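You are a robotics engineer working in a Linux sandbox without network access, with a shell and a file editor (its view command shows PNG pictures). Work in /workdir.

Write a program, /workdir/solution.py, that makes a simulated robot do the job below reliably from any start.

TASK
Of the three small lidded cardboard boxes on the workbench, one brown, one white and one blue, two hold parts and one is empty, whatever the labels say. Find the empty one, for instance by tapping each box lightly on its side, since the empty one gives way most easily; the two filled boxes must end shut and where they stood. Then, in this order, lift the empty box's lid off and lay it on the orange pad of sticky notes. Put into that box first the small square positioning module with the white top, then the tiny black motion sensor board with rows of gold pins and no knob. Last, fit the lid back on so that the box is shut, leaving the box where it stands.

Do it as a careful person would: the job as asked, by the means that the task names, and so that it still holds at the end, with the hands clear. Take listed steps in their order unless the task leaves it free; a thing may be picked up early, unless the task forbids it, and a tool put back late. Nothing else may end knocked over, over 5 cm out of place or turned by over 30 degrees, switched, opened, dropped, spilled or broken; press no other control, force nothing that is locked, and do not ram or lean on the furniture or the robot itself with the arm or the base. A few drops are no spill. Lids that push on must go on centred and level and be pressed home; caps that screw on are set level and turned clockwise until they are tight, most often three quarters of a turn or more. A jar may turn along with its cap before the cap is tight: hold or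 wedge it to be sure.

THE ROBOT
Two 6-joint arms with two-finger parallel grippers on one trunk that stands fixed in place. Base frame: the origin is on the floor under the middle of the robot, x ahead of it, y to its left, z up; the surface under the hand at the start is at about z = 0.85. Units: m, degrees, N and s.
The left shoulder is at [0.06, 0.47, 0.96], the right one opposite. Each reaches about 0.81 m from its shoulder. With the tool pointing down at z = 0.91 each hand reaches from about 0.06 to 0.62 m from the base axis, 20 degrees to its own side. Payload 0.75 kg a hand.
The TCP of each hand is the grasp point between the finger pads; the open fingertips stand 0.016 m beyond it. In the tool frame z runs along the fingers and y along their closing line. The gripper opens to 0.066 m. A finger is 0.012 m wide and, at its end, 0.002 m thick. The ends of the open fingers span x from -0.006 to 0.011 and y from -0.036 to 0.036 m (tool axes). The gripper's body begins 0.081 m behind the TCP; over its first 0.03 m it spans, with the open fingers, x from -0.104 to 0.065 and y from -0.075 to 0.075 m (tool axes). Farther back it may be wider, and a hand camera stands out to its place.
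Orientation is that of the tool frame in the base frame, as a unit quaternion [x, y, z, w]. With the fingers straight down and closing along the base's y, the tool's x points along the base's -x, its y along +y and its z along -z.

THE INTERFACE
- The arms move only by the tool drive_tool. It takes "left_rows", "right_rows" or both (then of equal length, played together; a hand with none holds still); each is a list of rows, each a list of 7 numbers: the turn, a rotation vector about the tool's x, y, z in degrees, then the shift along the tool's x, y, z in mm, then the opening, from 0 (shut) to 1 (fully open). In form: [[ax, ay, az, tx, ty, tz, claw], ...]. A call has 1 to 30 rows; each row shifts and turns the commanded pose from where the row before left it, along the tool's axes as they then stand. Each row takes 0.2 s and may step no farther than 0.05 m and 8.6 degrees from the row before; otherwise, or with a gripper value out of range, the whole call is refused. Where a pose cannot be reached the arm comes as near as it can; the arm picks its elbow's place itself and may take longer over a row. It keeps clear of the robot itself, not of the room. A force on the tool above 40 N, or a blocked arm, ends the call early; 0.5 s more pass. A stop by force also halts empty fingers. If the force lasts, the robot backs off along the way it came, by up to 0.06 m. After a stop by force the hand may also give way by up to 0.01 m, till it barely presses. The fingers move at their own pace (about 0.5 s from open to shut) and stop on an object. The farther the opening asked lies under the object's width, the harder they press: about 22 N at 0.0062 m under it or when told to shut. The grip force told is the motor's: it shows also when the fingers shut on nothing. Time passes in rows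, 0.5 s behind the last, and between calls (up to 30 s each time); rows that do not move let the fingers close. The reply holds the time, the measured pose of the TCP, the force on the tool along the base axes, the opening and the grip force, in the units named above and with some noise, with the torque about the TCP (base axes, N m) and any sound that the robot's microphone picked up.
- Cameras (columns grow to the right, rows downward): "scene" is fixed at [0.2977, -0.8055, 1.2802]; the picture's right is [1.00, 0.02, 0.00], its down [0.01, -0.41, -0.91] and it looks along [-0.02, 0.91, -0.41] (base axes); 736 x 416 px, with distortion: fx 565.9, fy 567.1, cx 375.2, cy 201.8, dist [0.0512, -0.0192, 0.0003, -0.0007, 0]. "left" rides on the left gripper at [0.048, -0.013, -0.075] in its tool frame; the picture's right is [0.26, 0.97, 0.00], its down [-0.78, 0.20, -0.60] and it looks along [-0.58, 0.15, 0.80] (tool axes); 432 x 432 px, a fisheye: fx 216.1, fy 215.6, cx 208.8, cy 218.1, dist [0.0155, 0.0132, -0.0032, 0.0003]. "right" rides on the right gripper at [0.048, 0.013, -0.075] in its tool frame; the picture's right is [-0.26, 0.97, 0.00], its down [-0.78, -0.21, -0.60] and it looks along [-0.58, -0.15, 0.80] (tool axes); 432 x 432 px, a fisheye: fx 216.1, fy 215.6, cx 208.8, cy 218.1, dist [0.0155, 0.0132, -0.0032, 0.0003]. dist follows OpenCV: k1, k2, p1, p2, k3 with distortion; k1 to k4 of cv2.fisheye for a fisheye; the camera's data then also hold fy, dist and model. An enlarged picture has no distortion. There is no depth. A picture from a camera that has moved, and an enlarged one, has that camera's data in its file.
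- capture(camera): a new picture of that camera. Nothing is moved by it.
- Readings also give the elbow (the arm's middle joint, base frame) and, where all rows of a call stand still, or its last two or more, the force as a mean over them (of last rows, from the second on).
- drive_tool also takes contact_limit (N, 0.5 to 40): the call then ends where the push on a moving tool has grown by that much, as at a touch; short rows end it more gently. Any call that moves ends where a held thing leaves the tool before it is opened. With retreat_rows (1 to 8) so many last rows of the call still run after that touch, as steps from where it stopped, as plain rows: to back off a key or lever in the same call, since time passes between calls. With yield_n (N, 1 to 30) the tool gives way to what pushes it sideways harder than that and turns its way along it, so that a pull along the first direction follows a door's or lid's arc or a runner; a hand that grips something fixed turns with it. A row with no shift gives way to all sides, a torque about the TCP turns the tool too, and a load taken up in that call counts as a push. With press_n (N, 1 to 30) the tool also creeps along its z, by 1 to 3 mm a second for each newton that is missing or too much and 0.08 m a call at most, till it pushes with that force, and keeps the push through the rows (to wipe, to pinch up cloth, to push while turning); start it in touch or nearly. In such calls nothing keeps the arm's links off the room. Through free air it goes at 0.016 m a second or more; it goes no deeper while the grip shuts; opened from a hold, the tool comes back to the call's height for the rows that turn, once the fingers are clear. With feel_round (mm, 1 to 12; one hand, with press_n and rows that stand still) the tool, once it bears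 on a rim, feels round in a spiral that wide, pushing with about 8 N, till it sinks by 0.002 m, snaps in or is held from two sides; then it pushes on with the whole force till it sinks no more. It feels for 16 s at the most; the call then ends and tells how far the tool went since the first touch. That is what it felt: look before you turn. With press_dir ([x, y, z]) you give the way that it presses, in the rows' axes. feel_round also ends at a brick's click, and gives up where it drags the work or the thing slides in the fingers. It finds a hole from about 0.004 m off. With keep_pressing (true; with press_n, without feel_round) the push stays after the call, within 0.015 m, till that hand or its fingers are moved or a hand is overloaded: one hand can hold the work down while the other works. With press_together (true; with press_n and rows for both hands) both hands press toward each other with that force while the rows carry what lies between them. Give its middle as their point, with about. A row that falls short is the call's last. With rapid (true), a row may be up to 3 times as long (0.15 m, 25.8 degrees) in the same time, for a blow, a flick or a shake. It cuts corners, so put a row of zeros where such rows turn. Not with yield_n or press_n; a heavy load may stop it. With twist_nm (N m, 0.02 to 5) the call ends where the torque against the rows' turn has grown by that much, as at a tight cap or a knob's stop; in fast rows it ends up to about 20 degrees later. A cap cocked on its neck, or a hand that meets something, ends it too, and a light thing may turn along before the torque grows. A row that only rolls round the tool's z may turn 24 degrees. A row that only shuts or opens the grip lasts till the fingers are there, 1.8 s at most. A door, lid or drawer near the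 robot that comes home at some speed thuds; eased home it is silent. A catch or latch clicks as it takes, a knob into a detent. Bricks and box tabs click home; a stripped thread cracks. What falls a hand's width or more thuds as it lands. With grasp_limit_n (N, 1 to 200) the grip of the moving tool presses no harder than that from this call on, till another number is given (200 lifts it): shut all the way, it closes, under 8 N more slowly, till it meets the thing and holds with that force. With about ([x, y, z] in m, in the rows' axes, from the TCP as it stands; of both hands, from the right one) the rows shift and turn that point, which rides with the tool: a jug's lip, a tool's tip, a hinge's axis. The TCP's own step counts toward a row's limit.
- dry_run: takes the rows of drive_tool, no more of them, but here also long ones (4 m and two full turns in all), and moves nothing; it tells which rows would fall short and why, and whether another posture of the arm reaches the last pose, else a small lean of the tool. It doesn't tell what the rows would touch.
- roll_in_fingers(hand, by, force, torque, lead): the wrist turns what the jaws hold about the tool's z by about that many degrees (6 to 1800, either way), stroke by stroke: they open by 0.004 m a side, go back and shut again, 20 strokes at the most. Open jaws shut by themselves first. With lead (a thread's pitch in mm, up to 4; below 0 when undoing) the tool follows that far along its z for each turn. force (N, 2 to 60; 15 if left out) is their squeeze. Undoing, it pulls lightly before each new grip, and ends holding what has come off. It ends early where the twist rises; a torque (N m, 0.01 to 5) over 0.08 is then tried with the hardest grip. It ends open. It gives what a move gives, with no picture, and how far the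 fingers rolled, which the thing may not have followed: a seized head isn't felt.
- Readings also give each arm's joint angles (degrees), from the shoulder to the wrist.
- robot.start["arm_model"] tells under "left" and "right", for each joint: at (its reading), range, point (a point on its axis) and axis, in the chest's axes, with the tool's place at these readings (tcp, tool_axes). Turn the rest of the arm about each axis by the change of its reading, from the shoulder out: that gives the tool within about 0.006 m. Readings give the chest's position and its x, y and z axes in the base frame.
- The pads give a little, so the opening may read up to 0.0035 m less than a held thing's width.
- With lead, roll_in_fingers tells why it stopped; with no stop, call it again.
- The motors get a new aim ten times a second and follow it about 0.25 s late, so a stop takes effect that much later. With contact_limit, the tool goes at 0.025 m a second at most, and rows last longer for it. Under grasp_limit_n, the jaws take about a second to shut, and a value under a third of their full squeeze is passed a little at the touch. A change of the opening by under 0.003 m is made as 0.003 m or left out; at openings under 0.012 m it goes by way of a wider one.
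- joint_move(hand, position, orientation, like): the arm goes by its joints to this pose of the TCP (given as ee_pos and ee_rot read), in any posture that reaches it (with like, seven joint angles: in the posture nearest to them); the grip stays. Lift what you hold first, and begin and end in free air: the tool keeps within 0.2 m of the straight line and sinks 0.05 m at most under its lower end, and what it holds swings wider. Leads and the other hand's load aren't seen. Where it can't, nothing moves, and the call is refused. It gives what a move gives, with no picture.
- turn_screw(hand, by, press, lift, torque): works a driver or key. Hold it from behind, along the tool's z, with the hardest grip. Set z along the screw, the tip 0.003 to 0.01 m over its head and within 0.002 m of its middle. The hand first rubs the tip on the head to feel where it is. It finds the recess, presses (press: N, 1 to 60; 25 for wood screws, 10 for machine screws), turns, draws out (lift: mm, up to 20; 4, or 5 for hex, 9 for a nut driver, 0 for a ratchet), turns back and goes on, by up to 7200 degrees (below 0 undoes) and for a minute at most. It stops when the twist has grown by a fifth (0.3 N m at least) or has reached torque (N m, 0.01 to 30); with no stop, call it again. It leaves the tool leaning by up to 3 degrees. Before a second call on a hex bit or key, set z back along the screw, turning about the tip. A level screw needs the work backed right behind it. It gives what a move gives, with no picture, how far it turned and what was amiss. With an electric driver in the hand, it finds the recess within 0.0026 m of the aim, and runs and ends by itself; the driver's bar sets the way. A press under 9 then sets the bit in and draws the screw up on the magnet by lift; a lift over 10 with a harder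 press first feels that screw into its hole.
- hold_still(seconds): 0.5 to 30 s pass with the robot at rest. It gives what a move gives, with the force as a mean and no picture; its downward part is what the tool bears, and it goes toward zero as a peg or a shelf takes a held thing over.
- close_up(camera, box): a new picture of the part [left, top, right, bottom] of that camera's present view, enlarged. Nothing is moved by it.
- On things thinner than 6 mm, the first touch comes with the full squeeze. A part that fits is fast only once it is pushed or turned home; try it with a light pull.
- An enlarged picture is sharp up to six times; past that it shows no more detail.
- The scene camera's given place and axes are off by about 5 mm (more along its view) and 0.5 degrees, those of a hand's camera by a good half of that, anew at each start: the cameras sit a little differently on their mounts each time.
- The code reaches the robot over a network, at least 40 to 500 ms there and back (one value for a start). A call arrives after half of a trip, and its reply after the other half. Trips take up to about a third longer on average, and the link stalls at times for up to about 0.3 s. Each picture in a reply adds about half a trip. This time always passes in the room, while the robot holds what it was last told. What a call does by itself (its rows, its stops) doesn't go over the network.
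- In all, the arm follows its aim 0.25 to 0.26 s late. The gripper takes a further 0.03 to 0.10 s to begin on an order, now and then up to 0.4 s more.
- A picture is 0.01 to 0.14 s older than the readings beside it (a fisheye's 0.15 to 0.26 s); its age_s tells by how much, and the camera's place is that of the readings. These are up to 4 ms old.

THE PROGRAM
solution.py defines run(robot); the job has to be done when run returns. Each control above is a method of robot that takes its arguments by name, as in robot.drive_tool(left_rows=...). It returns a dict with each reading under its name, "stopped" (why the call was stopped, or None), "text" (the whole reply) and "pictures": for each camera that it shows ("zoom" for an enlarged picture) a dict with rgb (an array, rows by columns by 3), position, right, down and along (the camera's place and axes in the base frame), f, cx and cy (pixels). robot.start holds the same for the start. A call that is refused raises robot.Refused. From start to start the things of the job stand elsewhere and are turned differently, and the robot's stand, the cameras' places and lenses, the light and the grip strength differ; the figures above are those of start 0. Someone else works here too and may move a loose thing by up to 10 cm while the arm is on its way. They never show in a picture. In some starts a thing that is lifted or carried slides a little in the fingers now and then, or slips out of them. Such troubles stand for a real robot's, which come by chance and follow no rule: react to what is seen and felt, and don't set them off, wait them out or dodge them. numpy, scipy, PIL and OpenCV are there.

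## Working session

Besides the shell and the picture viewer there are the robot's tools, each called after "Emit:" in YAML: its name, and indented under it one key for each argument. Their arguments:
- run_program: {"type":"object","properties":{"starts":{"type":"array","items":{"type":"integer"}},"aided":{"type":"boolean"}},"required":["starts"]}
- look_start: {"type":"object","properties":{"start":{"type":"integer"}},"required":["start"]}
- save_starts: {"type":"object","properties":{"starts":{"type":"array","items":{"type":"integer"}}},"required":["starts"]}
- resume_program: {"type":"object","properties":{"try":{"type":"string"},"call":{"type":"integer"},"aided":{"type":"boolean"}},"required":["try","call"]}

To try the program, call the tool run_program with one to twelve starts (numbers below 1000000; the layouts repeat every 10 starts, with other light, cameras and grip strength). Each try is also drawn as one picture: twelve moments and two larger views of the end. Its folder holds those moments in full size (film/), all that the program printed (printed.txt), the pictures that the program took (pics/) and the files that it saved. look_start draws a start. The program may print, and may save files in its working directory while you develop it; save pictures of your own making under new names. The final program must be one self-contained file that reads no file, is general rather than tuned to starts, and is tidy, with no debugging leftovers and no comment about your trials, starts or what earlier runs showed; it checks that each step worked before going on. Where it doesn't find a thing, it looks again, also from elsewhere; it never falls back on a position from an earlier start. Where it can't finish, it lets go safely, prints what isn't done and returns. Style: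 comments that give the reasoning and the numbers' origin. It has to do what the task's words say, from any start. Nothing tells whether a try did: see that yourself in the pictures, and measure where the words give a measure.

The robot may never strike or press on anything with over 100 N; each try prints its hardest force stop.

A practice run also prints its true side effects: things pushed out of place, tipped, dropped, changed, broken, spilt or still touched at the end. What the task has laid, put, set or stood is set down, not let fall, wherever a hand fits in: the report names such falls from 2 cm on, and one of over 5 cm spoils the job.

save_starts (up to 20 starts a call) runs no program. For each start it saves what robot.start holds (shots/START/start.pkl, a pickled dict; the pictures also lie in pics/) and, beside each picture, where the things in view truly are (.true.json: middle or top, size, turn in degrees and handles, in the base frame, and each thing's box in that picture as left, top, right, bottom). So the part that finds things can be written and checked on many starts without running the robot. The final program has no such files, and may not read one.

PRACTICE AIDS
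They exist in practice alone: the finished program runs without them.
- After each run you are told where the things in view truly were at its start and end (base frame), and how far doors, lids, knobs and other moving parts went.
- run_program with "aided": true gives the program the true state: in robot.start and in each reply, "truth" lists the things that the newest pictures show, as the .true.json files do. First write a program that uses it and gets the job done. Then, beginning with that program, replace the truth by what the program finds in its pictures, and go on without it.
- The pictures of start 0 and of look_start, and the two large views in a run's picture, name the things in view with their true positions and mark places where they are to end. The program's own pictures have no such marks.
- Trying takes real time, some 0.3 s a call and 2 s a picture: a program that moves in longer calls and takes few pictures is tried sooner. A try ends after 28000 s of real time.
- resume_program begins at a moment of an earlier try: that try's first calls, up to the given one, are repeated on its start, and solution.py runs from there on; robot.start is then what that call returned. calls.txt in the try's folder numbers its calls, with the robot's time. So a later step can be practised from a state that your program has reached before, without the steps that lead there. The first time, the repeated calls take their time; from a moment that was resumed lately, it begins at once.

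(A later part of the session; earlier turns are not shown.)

```bash
cd /workdir; cat dev/p2_vision.py
```

```text
# ---------------------------------------------------------------- measuring in pictures

class View:
    """A picture with the pose of its camera."""

    def __init__(self, picture, pose):
        self.rgb = picture["rgb"].astype(np.float32)
        self.pose = pose
        self.f = np.array([picture["f"], picture.get("fy", picture["f"])])
        self.c = np.array([picture["cx"], picture["cy"]])
        self.dist = np.array(picture["dist"]) if picture.get("model") == "fisheye" else None
        self.hidden = np.zeros(self.rgb.shape[:2], np.uint8)
        if self.dist is not None:       # a fisheye's picture is black from about 1.1 rad off its axis
            self.hidden = cv2.circle(self.hidden + 1, self.c.astype(int).tolist(), int(1.1 * self.f[0]), 0, -1)

    def project(self, points):
        q = (np.asarray(points) - self.pose.p) @ self.pose.R
        if self.dist is None:
            return q[..., :2] / np.maximum(q[..., 2:], MM) * self.f + self.c
        r = np.hypot(q[..., :1], q[..., 1:2]) + 1e-12
        angle = np.arctan2(r, q[..., 2:])
        return q[..., :2] / r * angle * np.polyval(np.r_[self.dist[::-1], 1], angle ** 2) * self.f + self.c

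    def pixel_size(self, point):
        return np.linalg.norm(point - self.pose.p) / self.f[0]

    def sample(self, uv, image=None):
        image = self.rgb if image is None else image
        grid = uv.reshape(-1, uv.shape[-2], 2).astype(np.float32)
        values = cv2.remap(image, grid, None, cv2.INTER_LINEAR, borderMode=cv2.BORDER_REPLICATE)
        return values.reshape(uv.shape[:-1] + image.shape[2:])

    def hide(self, points):
        """Marks the outline of a convex body, a finger or what it holds, as not to be looked at."""
        hull = cv2.convexHull(np.clip(self.project(points), -9999, 9999).astype(np.int32))
        cv2.fillConvexPoly(self.hidden, hull, 1)
        cv2.polylines(self.hidden, [hull], True, 1, 7)

    def shows(self, uv):
        inside = (uv > 2).all(-1) & (uv < np.array(self.hidden.shape[::-1]) - 3).all(-1)
        index = np.where(inside[..., None], uv, 0).round().astype(int)
        return inside & (self.hidden[index[..., 1], index[..., 0]] == 0)


class Plan:
    """A view redrawn as seen squarely from above the x-y plane of a pose, columns along its x."""

    def __init__(self, view, pose, half, pitch):
        across, down = (np.arange(-n, n + 1) * pitch for n in np.round(np.ones(2) * half / pitch))
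        self.local = np.stack(np.meshgrid(across, down), -1)
        self.points = pose.p + self.local @ pose.R[:, :2].T
        uv = view.project(self.points)
        blur = max(0.1, 0.4 * pitch / view.pixel_size(pose.p))    # so that no detail falls between samples
        self.rgb, self.shown = view.sample(uv, cv2.GaussianBlur(view.rgb, (0, 0), blur)), view.shows(uv)


def onto_height(view, point, height):
    """Where the line of sight through a point is at a given height."""
    sight = point - view.pose.p
    return view.pose.p + sight * (height - view.pose.p[2]) / sight[2]


def peaks(score, spacing, count):
    """The highest places of a map, at least `spacing` pixels apart, as (value, (row, column))."""
    score = np.array(score, np.float32)
    for _ in range(count):
        _, value, _, (column, row) = cv2.minMaxLoc(score)
        yield value, (row, column)
        cv2.circle(score, (column, row), int(spacing), 0, -1)


def find_rectangles(view, centre, radius, size, pitch, slope=0.0, count=1):
    """The best places for a rectangle within a radius of a point and at its height, as (score from
    0 to 1, pose). With a slope, the rectangle's x end is the higher one.

    A side scores by how steadily the colour steps across it, however faint the step, since brown
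    card and orange paper differ little from the wood. All four sides have to score, which the
    wood's grain, running one way only, does not."""
    length, width = size[:2] / pitch
    found = []
    for yaw in np.arange(0, 360 if slope else 90 if length == width else 180, 5) * DEG:
        plane = flat(centre, yaw) @ Pose(R=turn([0, -slope, 0]))
        plan = Plan(view, plane, radius + size[:2] / 2 + 3 * pitch, pitch)
        rgb, shown = cv2.GaussianBlur(plan.rgb, (0, 0), 0.8), cv2.erode(plan.shown.astype(np.float32), np.ones((5, 5)))
        score = np.linalg.norm(plan.local, axis=2) < radius
        for axis, across, along in ((1, length, width), (0, width, length)):
            step = np.gradient(rgb, axis=axis)
            # Steps well over the picture's grain, some 3 grey levels, all count alike.
            step *= (shown / (np.linalg.norm(step, axis=2) + 3))[..., None]
            line = np.roll((int(0.45 * along) * 2 + 1, 1), axis).tolist()
            side = np.linalg.norm(cv2.blur(step, line), axis=2) / np.maximum(cv2.blur(shown, line), 0.5)
            score = score * np.roll(side, round(across / 2), axis) * np.roll(side, -round(across / 2), axis)
        found += [(value ** 0.25, Pose(onto_height(view, plan.points[index], centre[2]), plane.R))
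                  for value, index in peaks(score, width, count)]
    best = []
    for score, pose in sorted(found, key=lambda entry: -entry[0]):
        if all(apart(pose.p, other.p) > size[1] for _, other in best):
            best.append((score, pose))
    return best[:count]


def trace_edges(view, edges, reach):
    """Looks for parallel edges up to `reach` pixels from where they are expected, all shifted alike
    so that none is taken for its neighbour. Returns points on them, the pixels where these were
    found, the normals there and the strength of the step (0 where none was found)."""
    count = 24
    points = edges[:, :1] + (edges[:, 1:] - edges[:, :1]) * np.linspace(0.07, 0.93, count)[:, None]
    uv = view.project(points)
    tangent = unit(np.gradient(uv, axis=1))
    normal = tangent[..., ::-1] * [1, -1]
    shown = view.shows(uv)

    # The colour's slope across the edges, in steps of half a pixel.
    half = max(3, int(np.ceil(2 * reach)))
    steps = np.arange(-half - 8, half + 9) / 2
    line = uv[:, :, None] + normal[:, :, None] * steps[:, None]
    profile = sum(view.sample(line + k * tangent[:, :, None]) for k in (-1.2, 0, 1.2)) / 3
    slope = 2 * gaussian_filter1d(profile, 1.8, axis=2, order=1) * (view.shows(line) & shown[..., None])[..., None]

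    # The straight line along which the colour steps most, with a slight liking for the nearer.
    ends = np.arange(-half, half + 1, 1 + half // 12)
    first, last = (grid.ravel() for grid in np.meshgrid(ends, ends))
    index = np.rint(np.linspace(first, last, count, axis=1)).astype(int) + half + 8
    step = slope[:, np.arange(count), index].sum(2) / np.maximum(shown.sum(1), 6)[:, None, None]
    best = (np.sqrt(np.linalg.norm(step, axis=2)).sum(0) * (1 - 0.08 * (first ** 2 + last ** 2) / half ** 2)).argmax()

    # At each point, the peak of that same step, from a parabola through three samples.
    nearby = slope[:, np.arange(count)[:, None], index[best][:, None] + np.arange(-4, 5)]
    response = np.einsum("epsc,ec->eps", nearby, unit(step[:, best] + 1e-6))
    peak = response[..., 1:-1].argmax(2) + 1
    a, b, c = (np.take_along_axis(response, peak[..., None] + k, 2)[..., 0] for k in (-1, 0, 1))
    offset = steps[index[best]] + (peak - 4 + np.clip((a - c) / (2 * (a - 2 * b + c) - 1e-6), -1, 1)) / 2
    strength = np.where((b > 1.5) & (b >= a) & (b >= c), b, 0)
    return points[shown], (uv + normal * offset[..., None])[shown], normal[shown], strength[shown]


def fit_outline(views, outline, pose, doubt=(10 * MM, 6 * DEG), reach=3 * MM):
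    """Fits a body's edges to views, starting from a pose that is right to about `reach`.

    outline(eye, pixel size) gives the edges that show from a place, in groups of parallel ones;
    doubt tells how far the pose may be off in place and in angle. Returns the pose and the share
    of the edges that was found within a pixel of it."""
    start, doubt = pose, np.repeat(doubt, 3)
    for reach in (reach, 0.4 * reach, 0, 0):
        marks = []
        for view in views:
            pixel = view.pixel_size(pose.p)
            groups = outline(pose.inverse()(view.pose.p), pixel)
            groups = groups if reach else [[edge] for group in groups for edge in group]
            traced = [trace_edges(view, pose(np.array(group)), reach / pixel) for group in groups]
            points, uv, normal, strength = (np.concatenate(part) for part in zip(*traced))
            marks.append((view, pose.inverse()(points), uv, normal, strength))
        strength = np.concatenate([mark[4] for mark in marks])
        if (strength > 0).sum() < 20:
            return pose, 0.0

        def misfit(trial):
            return np.concatenate([((v.project(trial(p)) - uv) * n).sum(1) for v, p, uv, n, _ in marks])

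        for spread in (4, 2, 1, 0.7, 0.5, 0.5):     # in pixels; points far beyond it hardly count
            error = misfit(pose)
            slopes = np.array([(misfit(pose.moved(nudge)) - error) / 1e-6 for nudge in 1e-6 * np.eye(6)])
            weighted = slopes * np.minimum(strength / 8, 1) / (1 + (error / spread) ** 2)
            pose = pose.moved(-np.linalg.solve(weighted @ slopes.T + np.diag(doubt ** -2),
                                               weighted @ error + start.to(pose) / doubt ** 2))
    return pose, float(((abs(misfit(pose)) < 1) & (strength > 0)).mean())


OUTWARD = np.array([[0, 1, 0], [-1, 0, 0], [0, -1, 0], [1, 0, 0]])     # of the four sides()


def block_outline(size, inner=None):
    """The edges of a block, and of a rectangle on its top. A side face's upper and lower edge are
    told apart only where the face is over three pixels high."""
    def outline(eye, pixel):
        groups = []
        for k, (top, foot) in enumerate(zip(sides(size), sides(size, -size[2]))):
            height = size[2] * OUTWARD[k] @ unit(eye - top.mean(0)) / pixel
            group = [top, foot] if height > 3 else [(top + foot) / 2] if height > 0 else [top]
            groups.append(group + ([] if inner is None else [sides(inner)[k]]))
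        return groups
    return outline
```

```bash
cd /workdir; cat dev/p3_arm.py
```

```text
# ---------------------------------------------------------------- the arms

FULL_OPENING = 66 * MM
PINCH = np.array([2.8, 0, 16]) * MM     # midway between the ends of the fingertips, in the tool frame
WRIST = np.array([0, 0, -0.2])          # where the wrist's axes meet, from the arm's model
REACH = 0.58                            # of the wrist from the shoulder; at 0.606 the elbow is straight
MOUNT = Pose(np.array([48.2, 12.8, -74.8]) * MM,        # the right camera; the left one is its mirror image
             np.array([[-0.2560, 0.9667, 0.0], [-0.7759, -0.2056, -0.5964], [-0.5766, -0.1525, 0.8027]]).T)


def finger(width, side, length):
    """Corners of a finger from the pinch: four at its 10 by 2 mm end, four `length` behind them."""
    end = np.array([[5, -0.1, 0], [-4.9, -0.1, 0], [-4.9, 2, 0], [5, 2, 0]]) * MM + [0, width / 2, 0]
    taper = np.array([[0.203, 0.096, -1], [-0.351, 0.096, -1], [-0.351, 0.426, -1], [0.203, 0.426, -1]])
    return np.r_[end, end + taper * length] * [1, side, 1]


class Arm:
    """One arm with its camera. All its poses are those of the pinch, in a frame that is kept level
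    and at the right height by what the camera sees, since the readings are degrees off."""

    JOINTS = [0, 1, 3, 4, 5, 6]         # the readings' third joint does not exist on this arm

    def __init__(self, robot, side):
        self.robot, self.side, self.sign = robot, side, 1 if side == "left" else -1
        model, chest = robot.start["arm_model"][side], np.array(robot.start["chest position"])
        self.model_angles = np.radians(model["at"])[self.JOINTS]
        self.model_points = np.array(model["point"])[self.JOINTS] + chest
        self.model_axes = unit(np.array(model["axis"])[self.JOINTS])
        self.model_tcp = np.array(model["tcp"]) + chest
        self.shoulder = self.model_points[1]
        mirror = np.diag([1, -self.sign, 1])
        self.mount = Pose(mirror @ MOUNT.p, Rotation.from_matrix(mirror @ MOUNT.R * [-self.sign, 1, 1]).as_matrix())
        self.camera = Pose(-PINCH) @ self.mount
        self.lens = robot.start["pictures"][side]
        self.level, self.rise = np.eye(3), 0.0
        # How far each joint trails its command when it has last turned up and down: first guesses.
        self.lag = np.array([[0.2, 0.5, 0.3, 0.3, 0.3, 0.3], [-0.2, -0.9, -0.3, -0.3, -0.3, -0.3]]) * DEG
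        self.opening, self.load = 1.0, None
        self.take(robot.start)
        self.aim = self.read

    def take(self, reply):
        self.reply = reply
        self.read = Pose(reply[self.side + "_ee_pos"], Rotation.from_quat(reply[self.side + "_ee_rot"]).as_matrix())
        self.joints = np.radians(reply[self.side + "_joint angles"])[self.JOINTS]
        self.width = reply[self.side + "_grip_width"]

    def corrected(self, read):
        return Pose(read.p + UP * self.rise, self.level @ read.R) @ Pose(PINCH)

    def as_read(self, pose):
        tool = pose @ Pose(-PINCH)
        return Pose(tool.p - UP * self.rise, self.level.T @ tool.R)

    @property
    def pose(self):
        return self.corrected(self.read)

    # -- reach

    def stretch(self, pose):
        return np.linalg.norm(self.as_read(pose)(WRIST) - self.shoulder)

    def angles(self, pose):
        """The tool's swing from upright, its heading and the last joint's roll. The heading is
        counted on from 'away from the shoulder', which the roll cannot pass."""
        axis = np.cross(pose.R[:, 2], UP)
        swing = axis / np.sinc(np.arcsin(min(1.0, np.linalg.norm(axis))) / np.pi)
        away = np.arctan2(*(pose(WRIST) - self.shoulder)[1::-1])
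        roll = (Pose(R=turn(-swing) @ pose.R).yaw - away) % (2 * np.pi) - np.pi
        return swing, away + np.pi + roll, roll

    def reaches(self, pose):
        return 0.2 < self.stretch(pose) < REACH and abs(self.angles(pose)[2]) < 150 * DEG

    def leaning(self, pose, about=None):
        """The pose, tipped about a point toward the shoulder as far as needed to be in reach."""
        about = pose.p if about is None else about
        axis = unit(np.cross(UP, self.shoulder - about))
        for angle in np.arange(0, 41, 2) * DEG:
            tipped = Pose(about, turn(axis * angle)) @ Pose(-about) @ pose
            if self.stretch(tipped) < REACH + 5 * MM:
                break
        return tipped

    # -- moving

    def jacobian(self, joints):
        chain, points, axes = Pose(), [], []
        for point, axis, angle in zip(self.model_points, self.model_axes, joints - self.model_angles):
            points.append(chain(point))
            axes.append(chain.R @ axis)
            chain = chain @ Pose(point, turn(axis * angle)) @ Pose(-point)
        return np.c_[np.cross(axes, chain(self.model_tcp) - points), axes].T

    def between(self, first, last, step):
        """Poses on the straight way, each at most `step` and 7 degrees on from the one before."""
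        (swing, heading, _), (last_swing, last_heading, _) = self.angles(first), self.angles(last)
        angle = np.linalg.norm(np.r_[last_swing - swing, last_heading - heading])
        count = int(max(1, np.ceil(np.linalg.norm(last.p - first.p) / step), np.ceil(angle / (7 * DEG))))
        return [Pose(p, turn(s) @ hand(p, h).R) for p, s, h in zip(*(
            np.linspace(a, b, count + 1)[1:] for a, b in ((first.p, last.p), (swing, last_swing), (heading, last_heading))))]

    def send(self, aims, **options):
        """Drives through commanded poses, a row for each. Returns why it was stopped, if it was."""
        for k in range(0, len(aims), 30):
            rows = []
            for aim in aims[k:k + 30]:
                step = self.aim.inverse() @ aim
                rows.append(np.r_[turn_vector(step.R) / DEG, step.p / MM, self.opening].tolist())
                self.aim = aim
            self.take(self.robot.drive_tool(**{self.side + "_rows": rows}, **options))
            if self.reply["stopped"]:
                self.aim = self.read
                raise Trouble(f"the {self.side} arm was stopped: {self.reply['stopped']}")

    def move(self, *targets, step=25 * MM):
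        """Moves through the targets on straight lines.

        Friction holds each joint up to a degree behind its command, which is a centimetre at the
        tool. So each joint's command leads by that lag in the direction in which it turns, and is
        eased back to the middle at the end, lest the joint creep on."""
        way = [self.read]
        for target in targets:
            way += self.between(way[-1], self.as_read(target), step)
        joints, rest = self.joints, self.lag.mean(0)
        run, lead, aims = np.zeros(6), rest, [self.aim]
        for here, there in zip(way, way[1:]):
            jacobian = self.jacobian(joints)
            change = np.linalg.solve(jacobian, here.to(there))
            joints = joints + change
            run = np.where(run * change > 0, run, 0) + change       # since the joint last turned back
            turning = abs(run) > np.array([0.02, 0.03, 0.03, 0.15, 0.15, 0.2]) * DEG    # 0.3 mm at the tool
            lead = np.where(turning, np.where(run > 0, *self.lag), rest)
            for goal in (here, there) if here is way[0] else (there,):
                aims += self.between(aims[-1], goal.moved(self.jacobian(joints) @ lead), 0.045)
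        pushed = aims[-1]
        self.send(aims[1:] + [pushed] * 2 + self.between(pushed, way[-1].moved(self.jacobian(joints) @ rest), 0.045))
        trailing = np.linalg.solve(self.jacobian(self.joints), self.read.to(pushed))
        # A miss of over a degree is no friction: the hand touches something or is at its limit.
        if (abs(trailing - lead) < 1.2 * DEG).all():
            for k in np.flatnonzero(turning):
                self.lag[int(run[k] < 0), k] += (0.7 if abs(run[k]) > 0.3 * DEG else 0.4) * (trailing[k] - lead[k])

    def settle(self, target, tolerance=1.2 * MM):
        """Moves to the target and corrects what is left. Returns whether it got there."""
        for _ in range(6):
            self.move(target, step=10 * MM)
            miss = self.pose.to(target)
            if max(np.hypot(*miss[:2]), abs(miss[2])) < tolerance and np.linalg.norm(miss[3:]) < DEG:
                return True
        return False

    def grip(self, width, force=200):
        self.opening = min(1.0, width / FULL_OPENING)
        self.send([self.aim] * 4, grasp_limit_n=force)

    # -- seeing

    def view(self, picture):
        view = View(picture, self.pose @ self.camera)
        view.read = self.read
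        for side in (-1, 1):
            view.hide(self.pose(finger(self.width, side, 0.05)))
        if self.load is not None:
            view.hide(self.pose(self.load))
        return view

    def wide_view(self):
        return self.view(self.robot.capture(camera=self.side)["pictures"][self.side])

    def close_view(self, points, margin):
        """An enlarged picture that holds the points with a margin. The enlargement covers the
        asked box after undistortion, so that box is solved for."""
        q = (self.pose @ self.camera).inverse()(points)
        depth = np.maximum(q[:, 2:], 0.02)
        wanted = np.r_[((q[:, :2] - margin) / depth).min(0), ((q[:, :2] + margin) / depth).max(0)]
        lens = View(self.lens, Pose())
        matrix = np.r_[np.c_[np.diag(lens.f), lens.c], [[0, 0, 1]]]

        def window(box):
            border = np.stack(np.meshgrid(np.linspace(box[0], box[2], 3), np.linspace(box[1], box[3], 3)), -1)
            rays = cv2.fisheye.undistortPoints(border.reshape(-1, 1, 2), matrix, lens.dist)[:, 0]
            return np.r_[rays.min(0), rays.max(0)]

        middle = lens.project(np.r_[(wanted[:2] + wanted[2:]) / 2, 1])
        box = least_squares(lambda b: window(b) - wanted, np.r_[middle - 10, middle + 10]).x
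        limit = np.array(lens.hidden.shape[::-1])
        low = np.clip(np.rint(box[:2]), 0, limit - 8)
        box = [int(b) for b in np.r_[low, np.clip(np.rint(box[2:]), low + 8, limit)]]
        return self.view(self.robot.close_up(camera=self.side, box=box)["pictures"]["zoom"])

    def calibrate_camera(self):
        """Finds where the camera sits on the hand, to millimetres unknown, from how it sees the
        ends of the open fingers against the bright bench. Returns whether it did."""
        views, edges, rays = [], [], []
        shifts = np.stack(np.meshgrid(*[np.arange(-150, 151, 3)] * 2), -1).reshape(-1, 1, 2)
        for side in (-1, 1):
            view = self.close_view(self.pose(finger(self.width, side, 12 * MM)), 9 * MM)
            view.pose, view.hidden[:] = self.camera, 0
            outline = finger(self.width, side, 15 * MM)[[[7, 3], [0, 1], [1, 5]]]
            # First the shift in the picture that makes the outline dark inside and bright outside.
            uv = view.project(np.linspace(outline[:, 0], outline[:, 1], 22, axis=1)[:, 1:-1])
            outward = unit(np.gradient(uv, axis=1))[..., ::-1] * [-side, side]
            grey = np.log(cv2.GaussianBlur(view.rgb.mean(2), (0, 0), 2) + 20)
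            outside, inside = (view.sample(shifts + (uv + k * outward).reshape(-1, 2), grey) for k in (6, -6))
            shift = shifts[np.minimum(outside - inside, 0.7).mean(1).argmax(), 0]
            tip = outline[1].mean(0)
            ray = view.pose.R @ unit(np.r_[(view.project(tip) + shift - view.c) / view.f, 1])
            views.append(view)
            edges.extend(outline[:, None])
            rays.append((np.eye(3) - np.outer(ray, ray), tip))
        # The camera is where the lines of sight to the two tips meet; the edges then refine that.
        eye = np.linalg.solve(sum(across for across, _ in rays), sum(across @ tip for across, tip in rays))
        fingers, quality = fit_outline(views, lambda *_: edges, Pose(self.camera.p - eye), (5 * MM, 0.1 * DEG), 1.5 * MM)
        if quality < 0.7 or np.linalg.norm(fingers.p) > 15 * MM:
            return False
        self.camera = fingers.inverse() @ self.camera
        return True

    def set_level(self, top, height):
        """Corrects the frame by a face that is known to be level and at this height, as it was just
        fitted. Returns the face's pose in the corrected frame."""
        seen = self.pose.inverse() @ top
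        self.level = turn(np.cross(top.R[:, 2], UP)) @ self.level
        top = self.pose @ seen
        self.rise += height - top.p[2]
        return flat(top.p, top.yaw, height)
```

```bash
cd /workdir; cat dev/p4_find.py; cat dev/ex2.py; cat dev/e_peek.py; cat dev/lay.py
```

```text
# ---------------------------------------------------------------- recognising things

DBG = []

def colours(view, pose, outer, inner=(0, 0)):
    """The colours seen on a face, within one centred rectangle and outside another (in mm)."""
    plan = Plan(view, pose, np.array(outer) * MM / 2, 0.5 * MM)
    return plan.rgb[plan.shown & (abs(plan.local) >= np.array(inner) * MM / 2).any(-1)] + 1


def fit_block(view, point, radius, size, inner=None):
    """Searches around a point for a level block and fits it. Returns its pose and the fit's quality."""
    pose = find_rectangles(view, point, radius, size, size[0] / 70)[0][1]
    pose, quality = fit_outline([view], block_outline(size, inner), pose)
    return pose, quality


def lid_colour(view, pose):
    """The colour of the lid at this pose, or None if there is no white label with a line of print."""
    print_, paper, card = (colours(view, pose, *area) for area in (((24, 5),), ((50, 26), (99, 13)), ((69, 43), (58, 34))))
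    if min(len(print_), len(paper), len(card)) < 100:
        return None
    white = np.median(paper, 0)
    DBG.append((np.percentile(print_.mean(1), 15) / white.mean(), np.percentile(paper.mean(1), 3) / white.mean(), np.log(white[0]/white[2])))
    if np.percentile(print_.mean(1), 15) > 0.8 * white.mean() or np.percentile(paper.mean(1), 3) < 0.8 * white.mean():
        return None
    red, _, blue = np.log(np.median(card, 0) / white)     # against the label, so the light's colour drops out
    DBG[-1] += (red - blue,)
    return "blue" if red - blue < -0.25 else "brown" if red - blue > 0.2 else "white"


def clutter(view, box):
    """Map of an open box's floor: the points of it that can be seen past the walls, in the box's
    axes, and whether there is sharp detail at each, which bare card does not have."""
    floor = box.raised(CARD - BOX[2])
    plan = Plan(view, floor, BOX[:2] / 2 - 2 * CARD, 0.5 * MM)
    eye = box.inverse()(view.pose.p)
    at_rim = eye[:2] + (plan.local - eye[:2]) * eye[2] / (eye[2] + BOX[2] - CARD)
    seen = plan.shown & (abs(at_rim) < BOX[:2] / 2 - 2.5 * CARD).all(-1)
    tone = np.log(cv2.GaussianBlur(plan.rgb, (0, 0), 1) + 20)
    detail = np.linalg.norm(np.gradient(tone, axis=(0, 1)), axis=0).max(2) > 0.06
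    return plan.local[seen], detail[seen]


def see_module(view, point, radius):
    """A white square with a dark rim."""
    pose = find_rectangles(view, point, radius, MODULE_TOP, 0.5 * MM)[0][1]
    pose, quality = fit_outline([view], block_outline(MODULE_TOP), pose, (20 * MM, 3 * DEG), 1.2 * MM)
    top, rim = colours(view, pose, (15, 15), (9, 9)), colours(view, pose, (19, 19), (18.2, 18.2))
    if quality < 0.7 or min(len(top), len(rim)) < 20:
        return None
    DBG.append((quality, np.median(rim) / np.percentile(top.mean(1), 5)))
    return pose if np.median(rim) < 0.55 * np.percentile(top.mean(1), 5) else None


def sensor_pattern():
    """The gold on the sensor's board at half a millimetre a pixel, from its pads' middles and
    sizes in mm: five along either side, and four patches that tell its ends apart."""
    pads = [(side * x, -side * 7.7, 2.1, 2.5) for side in (-1, 1) for x in (8.4, 5.9, 3.35, 0.8, -7.4)]
    pads += [(7.8, -3.3, 3.3, 2.8), (9.5, 3.55, 1.7, 2.7), (-4.4, 3.05, 2.8, 1.7), (2.4, -2.9, 3.0, 1.2)]
    x, y = np.meshgrid(np.arange(-100, 101) / 10, np.arange(-80, 81) / 10)
    gold = sum((abs(x - a) < length / 2) & (abs(y - b) < width / 2) for a, b, length, width in pads)
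    return cv2.GaussianBlur(gold.astype(np.float32), (0, 0), 5)[::5, ::5], np.dstack([x, y, 0 * x])[::5, ::5] * MM


def see_sensor(view, point, radius):
    """Matches the pattern of gold, as green less blue, on the sloping board."""
    pattern, points = sensor_pattern()
    best = []
    for yaw in np.arange(0, 360, 8) * DEG:
        plane = flat(point, yaw) @ Pose(R=turn([0, -SENSOR_SLOPE, 0]))
        plan = Plan(view, plane, radius + SENSOR[:2] / 2, 0.5 * MM)
        gold = cv2.GaussianBlur(plan.rgb[..., 1] - plan.rgb[..., 2], (0, 0), 1)
        _, score, _, (column, row) = cv2.minMaxLoc(cv2.matchTemplate(gold, pattern, cv2.TM_CCOEFF_NORMED))
        middle = plan.points[row + len(pattern) // 2, column + len(pattern.T) // 2]
        best.append((score, Pose(onto_height(view, middle, point[2]), plane.R)))
    gold = cv2.GaussianBlur(view.rgb[..., 1] - view.rgb[..., 2], (0, 0), 0.4 * MM / view.pixel_size(point))
    wanted = unit(pattern.ravel() - pattern.mean())

    def refined(start):
        def misfit(twist):
            u, v = view.project(start.moved(twist)(points.reshape(-1, 3))).T
            seen = map_coordinates(gold, [v, u], output=float, order=1, mode="nearest")
            return np.r_[unit(seen - seen.mean() + 1e-6) - wanted, 0.3 * twist[3:5]]

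        result = least_squares(misfit, np.zeros(6), x_scale=np.repeat([MM, 3 * DEG], 3), max_nfev=30)
        return 1 - result.cost, start.moved(result.x)      # half the squared distance of unit vectors

    score, pose = max((refined(pose) for _, pose in sorted(best, key=lambda entry: -entry[0])[:3]), key=lambda entry: entry[0])
    DBG.append((max(b[0] for b in best), score, np.degrees(pose.tilt)))
    return flat(pose.p, pose.yaw) if score > 0.7 else None


def small_things(view, centre, radius, count):
    """Points where something about 2 cm wide differs from its ground: first of all by being greyer
    than the wood; with less weight by being brighter or darker, as on a mat or a lid."""
    pitch = 1.5 * MM
    plan = Plan(view, flat(centre, 0), radius, pitch)
    tone = np.log(plan.rgb + 20)
    orange, bright = tone[..., 0] - tone[..., 2], tone.mean(2)
    disc = cv2.getStructuringElement(cv2.MORPH_ELLIPSE, (23, 23))     # 35 mm: just too wide for a part
    odd = sum(weight * np.minimum(cv2.morphologyEx(image, kind, disc), 0.35) for weight, image, kind in (
        (1, orange, cv2.MORPH_BLACKHAT), (0.3, bright, cv2.MORPH_TOPHAT), (0.3, bright, cv2.MORPH_BLACKHAT)))
    # Along every line through a blob it stands out; along an edge or a strip it does not.
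    odd, reach = cv2.GaussianBlur(odd * plan.shown, (0, 0), 4 * MM / pitch), 20 * MM / pitch
    shifts = np.round([[reach * np.cos(a), reach * np.sin(a)] for a in np.arange(8) * np.pi / 8]).astype(int)
    score = odd - np.max([(np.roll(odd, s, (0, 1)) + np.roll(odd, -s, (0, 1))) / 2 for s in shifts], 0)
    score *= np.linalg.norm(plan.local, axis=2) < radius
    return [(value, plan.points[index]) for value, index in peaks(score, 25 * MM / pitch, count)]


from lib import *
from lay import layout
import pickle,os
np.set_printoptions(precision=1,suppress=True,linewidth=160)
def start_no(): return int(os.getcwd().split('start')[-1].split('_')[0].split('/')[0])
def fmt(p): return f'{p.p*1000} yaw {np.degrees(p.yaw):.1f} tilt {np.degrees(p.R[:2,2])}'
def keep(name,v,**k):
    v2=View.__new__(View); v2.__dict__.update(v.__dict__); v2.rgb=v.rgb.astype(np.uint8)
    pickle.dump(dict(view=v2,**k),open(name+'.pkl','wb'))
def load(path):
    d=pickle.load(open(path,'rb')); d['view'].rgb=d['view'].rgb.astype(np.float32); return d
def park(a): a.move(hand([.28,.45*a.sign,1.05],np.pi),step=.04)
def sight(a,size,guess,inner=None,margin=.015):
    v=a.close_view(guess(block(size)),margin)
    sc,p=find_rectangles(v,guess.p,.02,size,.0008)[0]
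    p,q=fit_outline([v],block_outline(size,inner),p.spun_toward(guess))
    return v,p,q,sc
def fit_lid(arm,grip,box,log=print):
    corner=np.r_[np.sign(box.inverse()(arm.shoulder)[:2]),0]
    axis=unit(np.cross(UP,corner*BOX[[1,0,2]])); rim=corner*BOX/2
    def at(off,depth,tilt):
        return box@Pose(rim+corner*off*MM-UP*depth*MM,turn(axis*tilt*DEG))@Pose(UP*LID[2]-rim)@grip.inverse()
    def miss(t): return box.R.T@arm.pose.to(t)[:3]*1000*[corner[0],corner[1],1]
    arm.move(at(6,-15,11))
    ok=arm.settle(at(6,-5,11),2*MM); m=[miss(at(6,-5,11))]
    arm.move(at(6,3.5,11),step=.005); m.append(miss(at(6,3.5,11)))
    arm.move(at(-2,3.5,11),step=.003); m.append(miss(at(-2,3.5,11)))
    arm.move(*[at(-2-4*k,3.5+1.5*k,11*(1-k)) for k in np.linspace(0,1,7)[1:]]); m.append(miss(at(-6,5,0)))
    arm.move(at(0,5.5,0),step=.004); m.append(miss(at(0,5.5,0)))
    arm.move(at(0,9,0),step=.004); m.append(miss(at(0,9,0)))
    log('   miss',ok,*m)
import sys; sys.path.insert(0,'/workdir/dev')
from ex2 import *
def run(robot):
    f=open('log.txt','w')
    def log(*a): print(*a,file=f,flush=True)
    L=layout(start_no()); arms=[Arm(robot,s) for s in('left','right')]
    for a in arms: park(a)
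    for a in arms:
        for k,y in enumerate((.3,.08)):
            a.move(a.leaning(hand([.33,y*a.sign,1.0],np.pi)),step=.04)
            if k==0: log('cal',a.calibrate_camera())
            keep(f'survey_{a.side}{k}',a.wide_view())
            for n in('module','sensor'):
                if abs(L[n][1]-y*a.sign)<.13: keep(f'{n}_survey{a.side}{k}',a.close_view(flat(L[n],0)(block(np.array([.03,.03,.01]))),.02),c=L[n])
        park(a)
    res=[]
    for name in('blue','brown','white','module','sensor','pad'):
        c=L[name]; a=min(arms,key=lambda a:apart(a.shoulder,c))
        for b in arms:
            if b is not a and apart(b.pose.p,[.28,.45*b.sign])>.02: b.move(b.pose.raised(.03)); park(b)
        hd=a.sign*np.pi/2
        if name in('pad','module','sensor'):
            for k,h in enumerate((.07,.025)):
                a.move(a.leaning(hand(c+UP*h,hd),c)); size=PAD if name=='pad' else np.array([.03,.03,.01])
                keep(f'{name}_wide{k}',a.wide_view(),c=c)
                keep(f'{name}{k}',a.close_view(flat(c,0)(block(size)),.015 if name=='pad' else .008),c=c)
            a.move(a.leaning(hand(c+UP*.1,np.pi),c)); keep(f'{name}_wide2',a.wide_view(),c=c); continue
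        lid=flat(c,hd); lean=next(l for l in np.arange(0,30,3)*DEG if a.reaches(hand(c,hd,l)))
        G=hand(-UP*.007,0,lean)
        peek=lambda lid: a.leaning(lid@G@Pose([-.025,.055*a.sign,-.04]),lid.p)
        t=a.leaning(lid@G@Pose([-.04,0,-.06]),lid.p); a.move(t.raised(.01)); a.move(t)
        v,p,q,sc=sight(a,LID,lid,LABEL); keep(f'{name}_far',v,p=p); log(name,'far',fmt(p),f'{q:.2f} {sc:.2f}'); far=lid=a.set_level(p,SHUT_TOP)
        a.settle((lid@G).raised(.03),2*MM)
        v,p,q,sc=sight(a,LID,lid,LABEL,.008); keep(f'{name}_near',v,p=p); log('  near',fmt(p),f'{q:.2f} {sc:.2f}'); lid=a.set_level(p,SHUT_TOP)
        log('  level',a.side,turn_vector(a.level)/DEG,a.rise*1000,'lean',lean/DEG)
        if q<.7: res.append(name+' lost'); a.move(a.pose.raised(.04)); continue
        ok=a.settle(lid@G); a.grip(0,6); w=a.width
        a.move((lid@G).raised(.012),step=.005); a.move((lid@G).raised(.03))
        v,p,q,sc=sight(a,LID,a.pose@G.inverse(),LABEL,.006); keep(f'{name}_held',v,p=p); grip=a.pose.inverse()@p
        log('  held',ok,w,fmt(G@grip),f'{q:.2f}'); a.load=grip(block(LID))
        box=lid.raised(-.001)
        a.move(peek(lid)); keep(f'{name}_open',a.close_view(box(block(BOX)),.008),p=box,arm=a.pose)
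        try: fit_lid(a,grip,box,log)
        except Trouble as e: print(name,e)
        a.grip(.062); a.load=None
        a.move((lid@G).raised(.03)); a.grip(.066)
        v,p,q,sc=sight(a,LID,lid,LABEL,.008); keep(f'{name}_after',v,p=p); d=lid.inverse()@p; log('  after',fmt(d),f'{q:.2f}')
        res.append(f'{name} {d.p*1000} {np.degrees(d.tilt):.1f}')
        a.move((lid@G).raised(.06))
    print(' | '.join(res))
import numpy as np
BY=[-.017,.039,-.039,.044,.111,-.055,.191,.237,.195,-.19]
P=[(.384,-.257),(.293,-.118),(.312,-.309),(.256,-.132),(.315,-.007),(.239,-.156),(.305,.008),(.238,-.037),(.293,.091),(.239,-.439)]
M=[(.415,.071),(.432,.132),(.434,-.06),(.328,.102),(.406,.225),(.329,.006),(.421,.283),(.447,.289),(.418,.274),(.434,-.073)]
S=[(.426,-.13),(.378,-.123),(.426,-.271),(.392,-.116),(.399,-.03),(.421,-.284),(.407,.111),(.431,.107),(.433,.158),(.351,-.277)]
def layout(s):
    k=s%10; x=.05*(k==0); y=BY[k]
    return {n:np.array(v) for n,v in dict(blue=(.25+x,y,.873),white=(.38+x,y,.873),brown=(.28+x,y+.16,.873),pad=(*P[k],.86),module=(*M[k],.856),sensor=(*S[k],.863)).items()}
```

```bash
cd /workdir; cat dev/t9.py; cat dev/show.py; ls runs/014_start0; cat runs/014_start0/log.txt
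```

```text
import sys,glob,time; sys.path.insert(0,'/workdir/dev')
from ex2 import *; import lib; from mont import mont
ims=[]
for f in ['0/brown','2/brown','1/brown','3/white','0/white','0/blue']:
    d=load(f'runs/014_start{f}_open.pkl'); v=d['view']
    yaw=(d['p'].yaw+np.pi/4)%(np.pi/2)-np.pi/4
    p=Pose(v.read.p+turn(UP*yaw)@(d['p'].p-v.read.p),d['p'].R)
    pl=Plan(v,p,np.array([.042,.029]),.00017); i=pl.rgb[...,::-1].astype(np.uint8).copy(); i[~pl.shown]//=2
    c=np.array(i.shape[1::-1])//2
    for sz in(BOX,BOX-2*CARD):
        for q in corners(sz)[:,:2]: cv2.circle(i,(c+q/.00017).round().astype(int).tolist(),2,(0,0,255),-1)
    ims.append(i)
mont(ims,3,'dev/m1.png')
import sys; sys.path.insert(0,'/workdir/dev')
from ex2 import *; from mont import mont
import glob
def im(path):
    v=load(path)['view']; i=v.rgb[...,::-1].astype(np.uint8).copy()
    cs,_=cv2.findContours(v.hidden,cv2.RETR_LIST,cv2.CHAIN_APPROX_NONE); cv2.drawContours(i,cs,-1,(0,255,0),1)
    cv2.putText(i,path.split('start')[-1][:-4],(3,14),0,.5,(0,0,255),1); return i
if __name__=='__main__':
    mont([im(p) for g in sys.argv[4:] for p in sorted(glob.glob(g))],int(sys.argv[2]),sys.argv[1],float(sys.argv[3]))
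blue_after.pkl
blue_far.pkl
blue_held.pkl
blue_near.pkl
blue_open.pkl
brown_after.pkl
brown_far.pkl
brown_held.pkl
brown_near.pkl
brown_open.pkl
calls.txt
film
film.png
log.txt
module0.pkl
module1.pkl
module_surveyleft1.pkl
module_wide0.pkl
module_wide1.pkl
module_wide2.pkl
pad0.pkl
pad1.pkl
pad_wide0.pkl
pad_wide1.pkl
pad_wide2.pkl
pics
printed.txt
sensor0.pkl
sensor1.pkl
sensor_surveyright1.pkl
sensor_wide0.pkl
sensor_wide1.pkl
sensor_wide2.pkl
solution.py
survey_left0.pkl
survey_left1.pkl
survey_right0.pkl
survey_right1.pkl
white_after.pkl
white_far.pkl
white_held.pkl
white_near.pkl
white_open.pkl
cal True
cal True
blue far [297.7 -19.5 874.5] yaw -86.9 tilt [ 3.4 -1.2] 1.00 0.91
  near [298.9 -20.2 873.1] yaw -87.9 tilt [ 0. -0.] 1.00 0.89
  level right [-1.2 -3.4 -0. ] -2.7719661359180137 lean 0.0
  held False 0.0482 [ 0.3  0.1 -1.6] yaw -0.1 tilt [-0.2  0.2] 0.91
   miss True [-1.1  1.5  0.2] [-0.8 -1.3  0.4] [-1.1 -0.7  2.9] [ 0.6  0.1 -2.2] [ 0.9  0.3 -1.2] [ 1.1  0.9 -2.2]
  after [-1.4  0.2  0.5] yaw 0.3 tilt [-0.1  0.1] 1.00
brown far [338.9 147.5 874.1] yaw 88.4 tilt [-3.1 -3.6] 1.00 0.89
  near [334.3 143.3 874.7] yaw 87.8 tilt [ 0.6 -0.1] 1.00 0.86
  level left [-3.7  2.5 -0. ] 0.6841306770832833 lean 0.0
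  held True 0.0482 [-0.2  0.   0.5] yaw -0.0 tilt [0.6 0.2] 0.92
   miss True [0.3 0.3 0.5] [ 0.6  0.6 -1.5] [-1.2 -1.   0.9] [ 0.4 -0.5  1.1] [-0.7  0.3  1.6] [ 0.   0.  -1.3]
  after [-0.5 -0.8 -0.3] yaw 0.4 tilt [-0.   0.1] 1.00
white far [433.3 -19.5 875.2] yaw -87.1 tilt [-1.6 -0.3] 0.98 0.88
  near [430.3 -19.9 873.1] yaw -87.2 tilt [ 0.6 -0.7] 0.98 0.90
  level right [-2.2 -2.4  0. ] -4.885923324100427 lean 12.0
  held False 0.0482 [-2.4  0.   3. ] yaw -0.3 tilt [ 0.6 -0.3] 0.83
   miss True [ 0.  -0.5  0.1] [ 0.6  0.7 -0.5] [-0.4 -0.4  3.3] [1.  0.6 0. ] [ 1.5  1.9 -0.5] [ 2.   1.2 -1.8]
  after [-1.7  0.9  0.2] yaw 0.4 tilt [ 0.1 -0.1] 0.99
```

```bash
cd /workdir; python3 dev/show.py dev/m1.png 4 0.85 "runs/014_start[0-5,7,9]/white_open.pkl"
```

```text
(no output)
```

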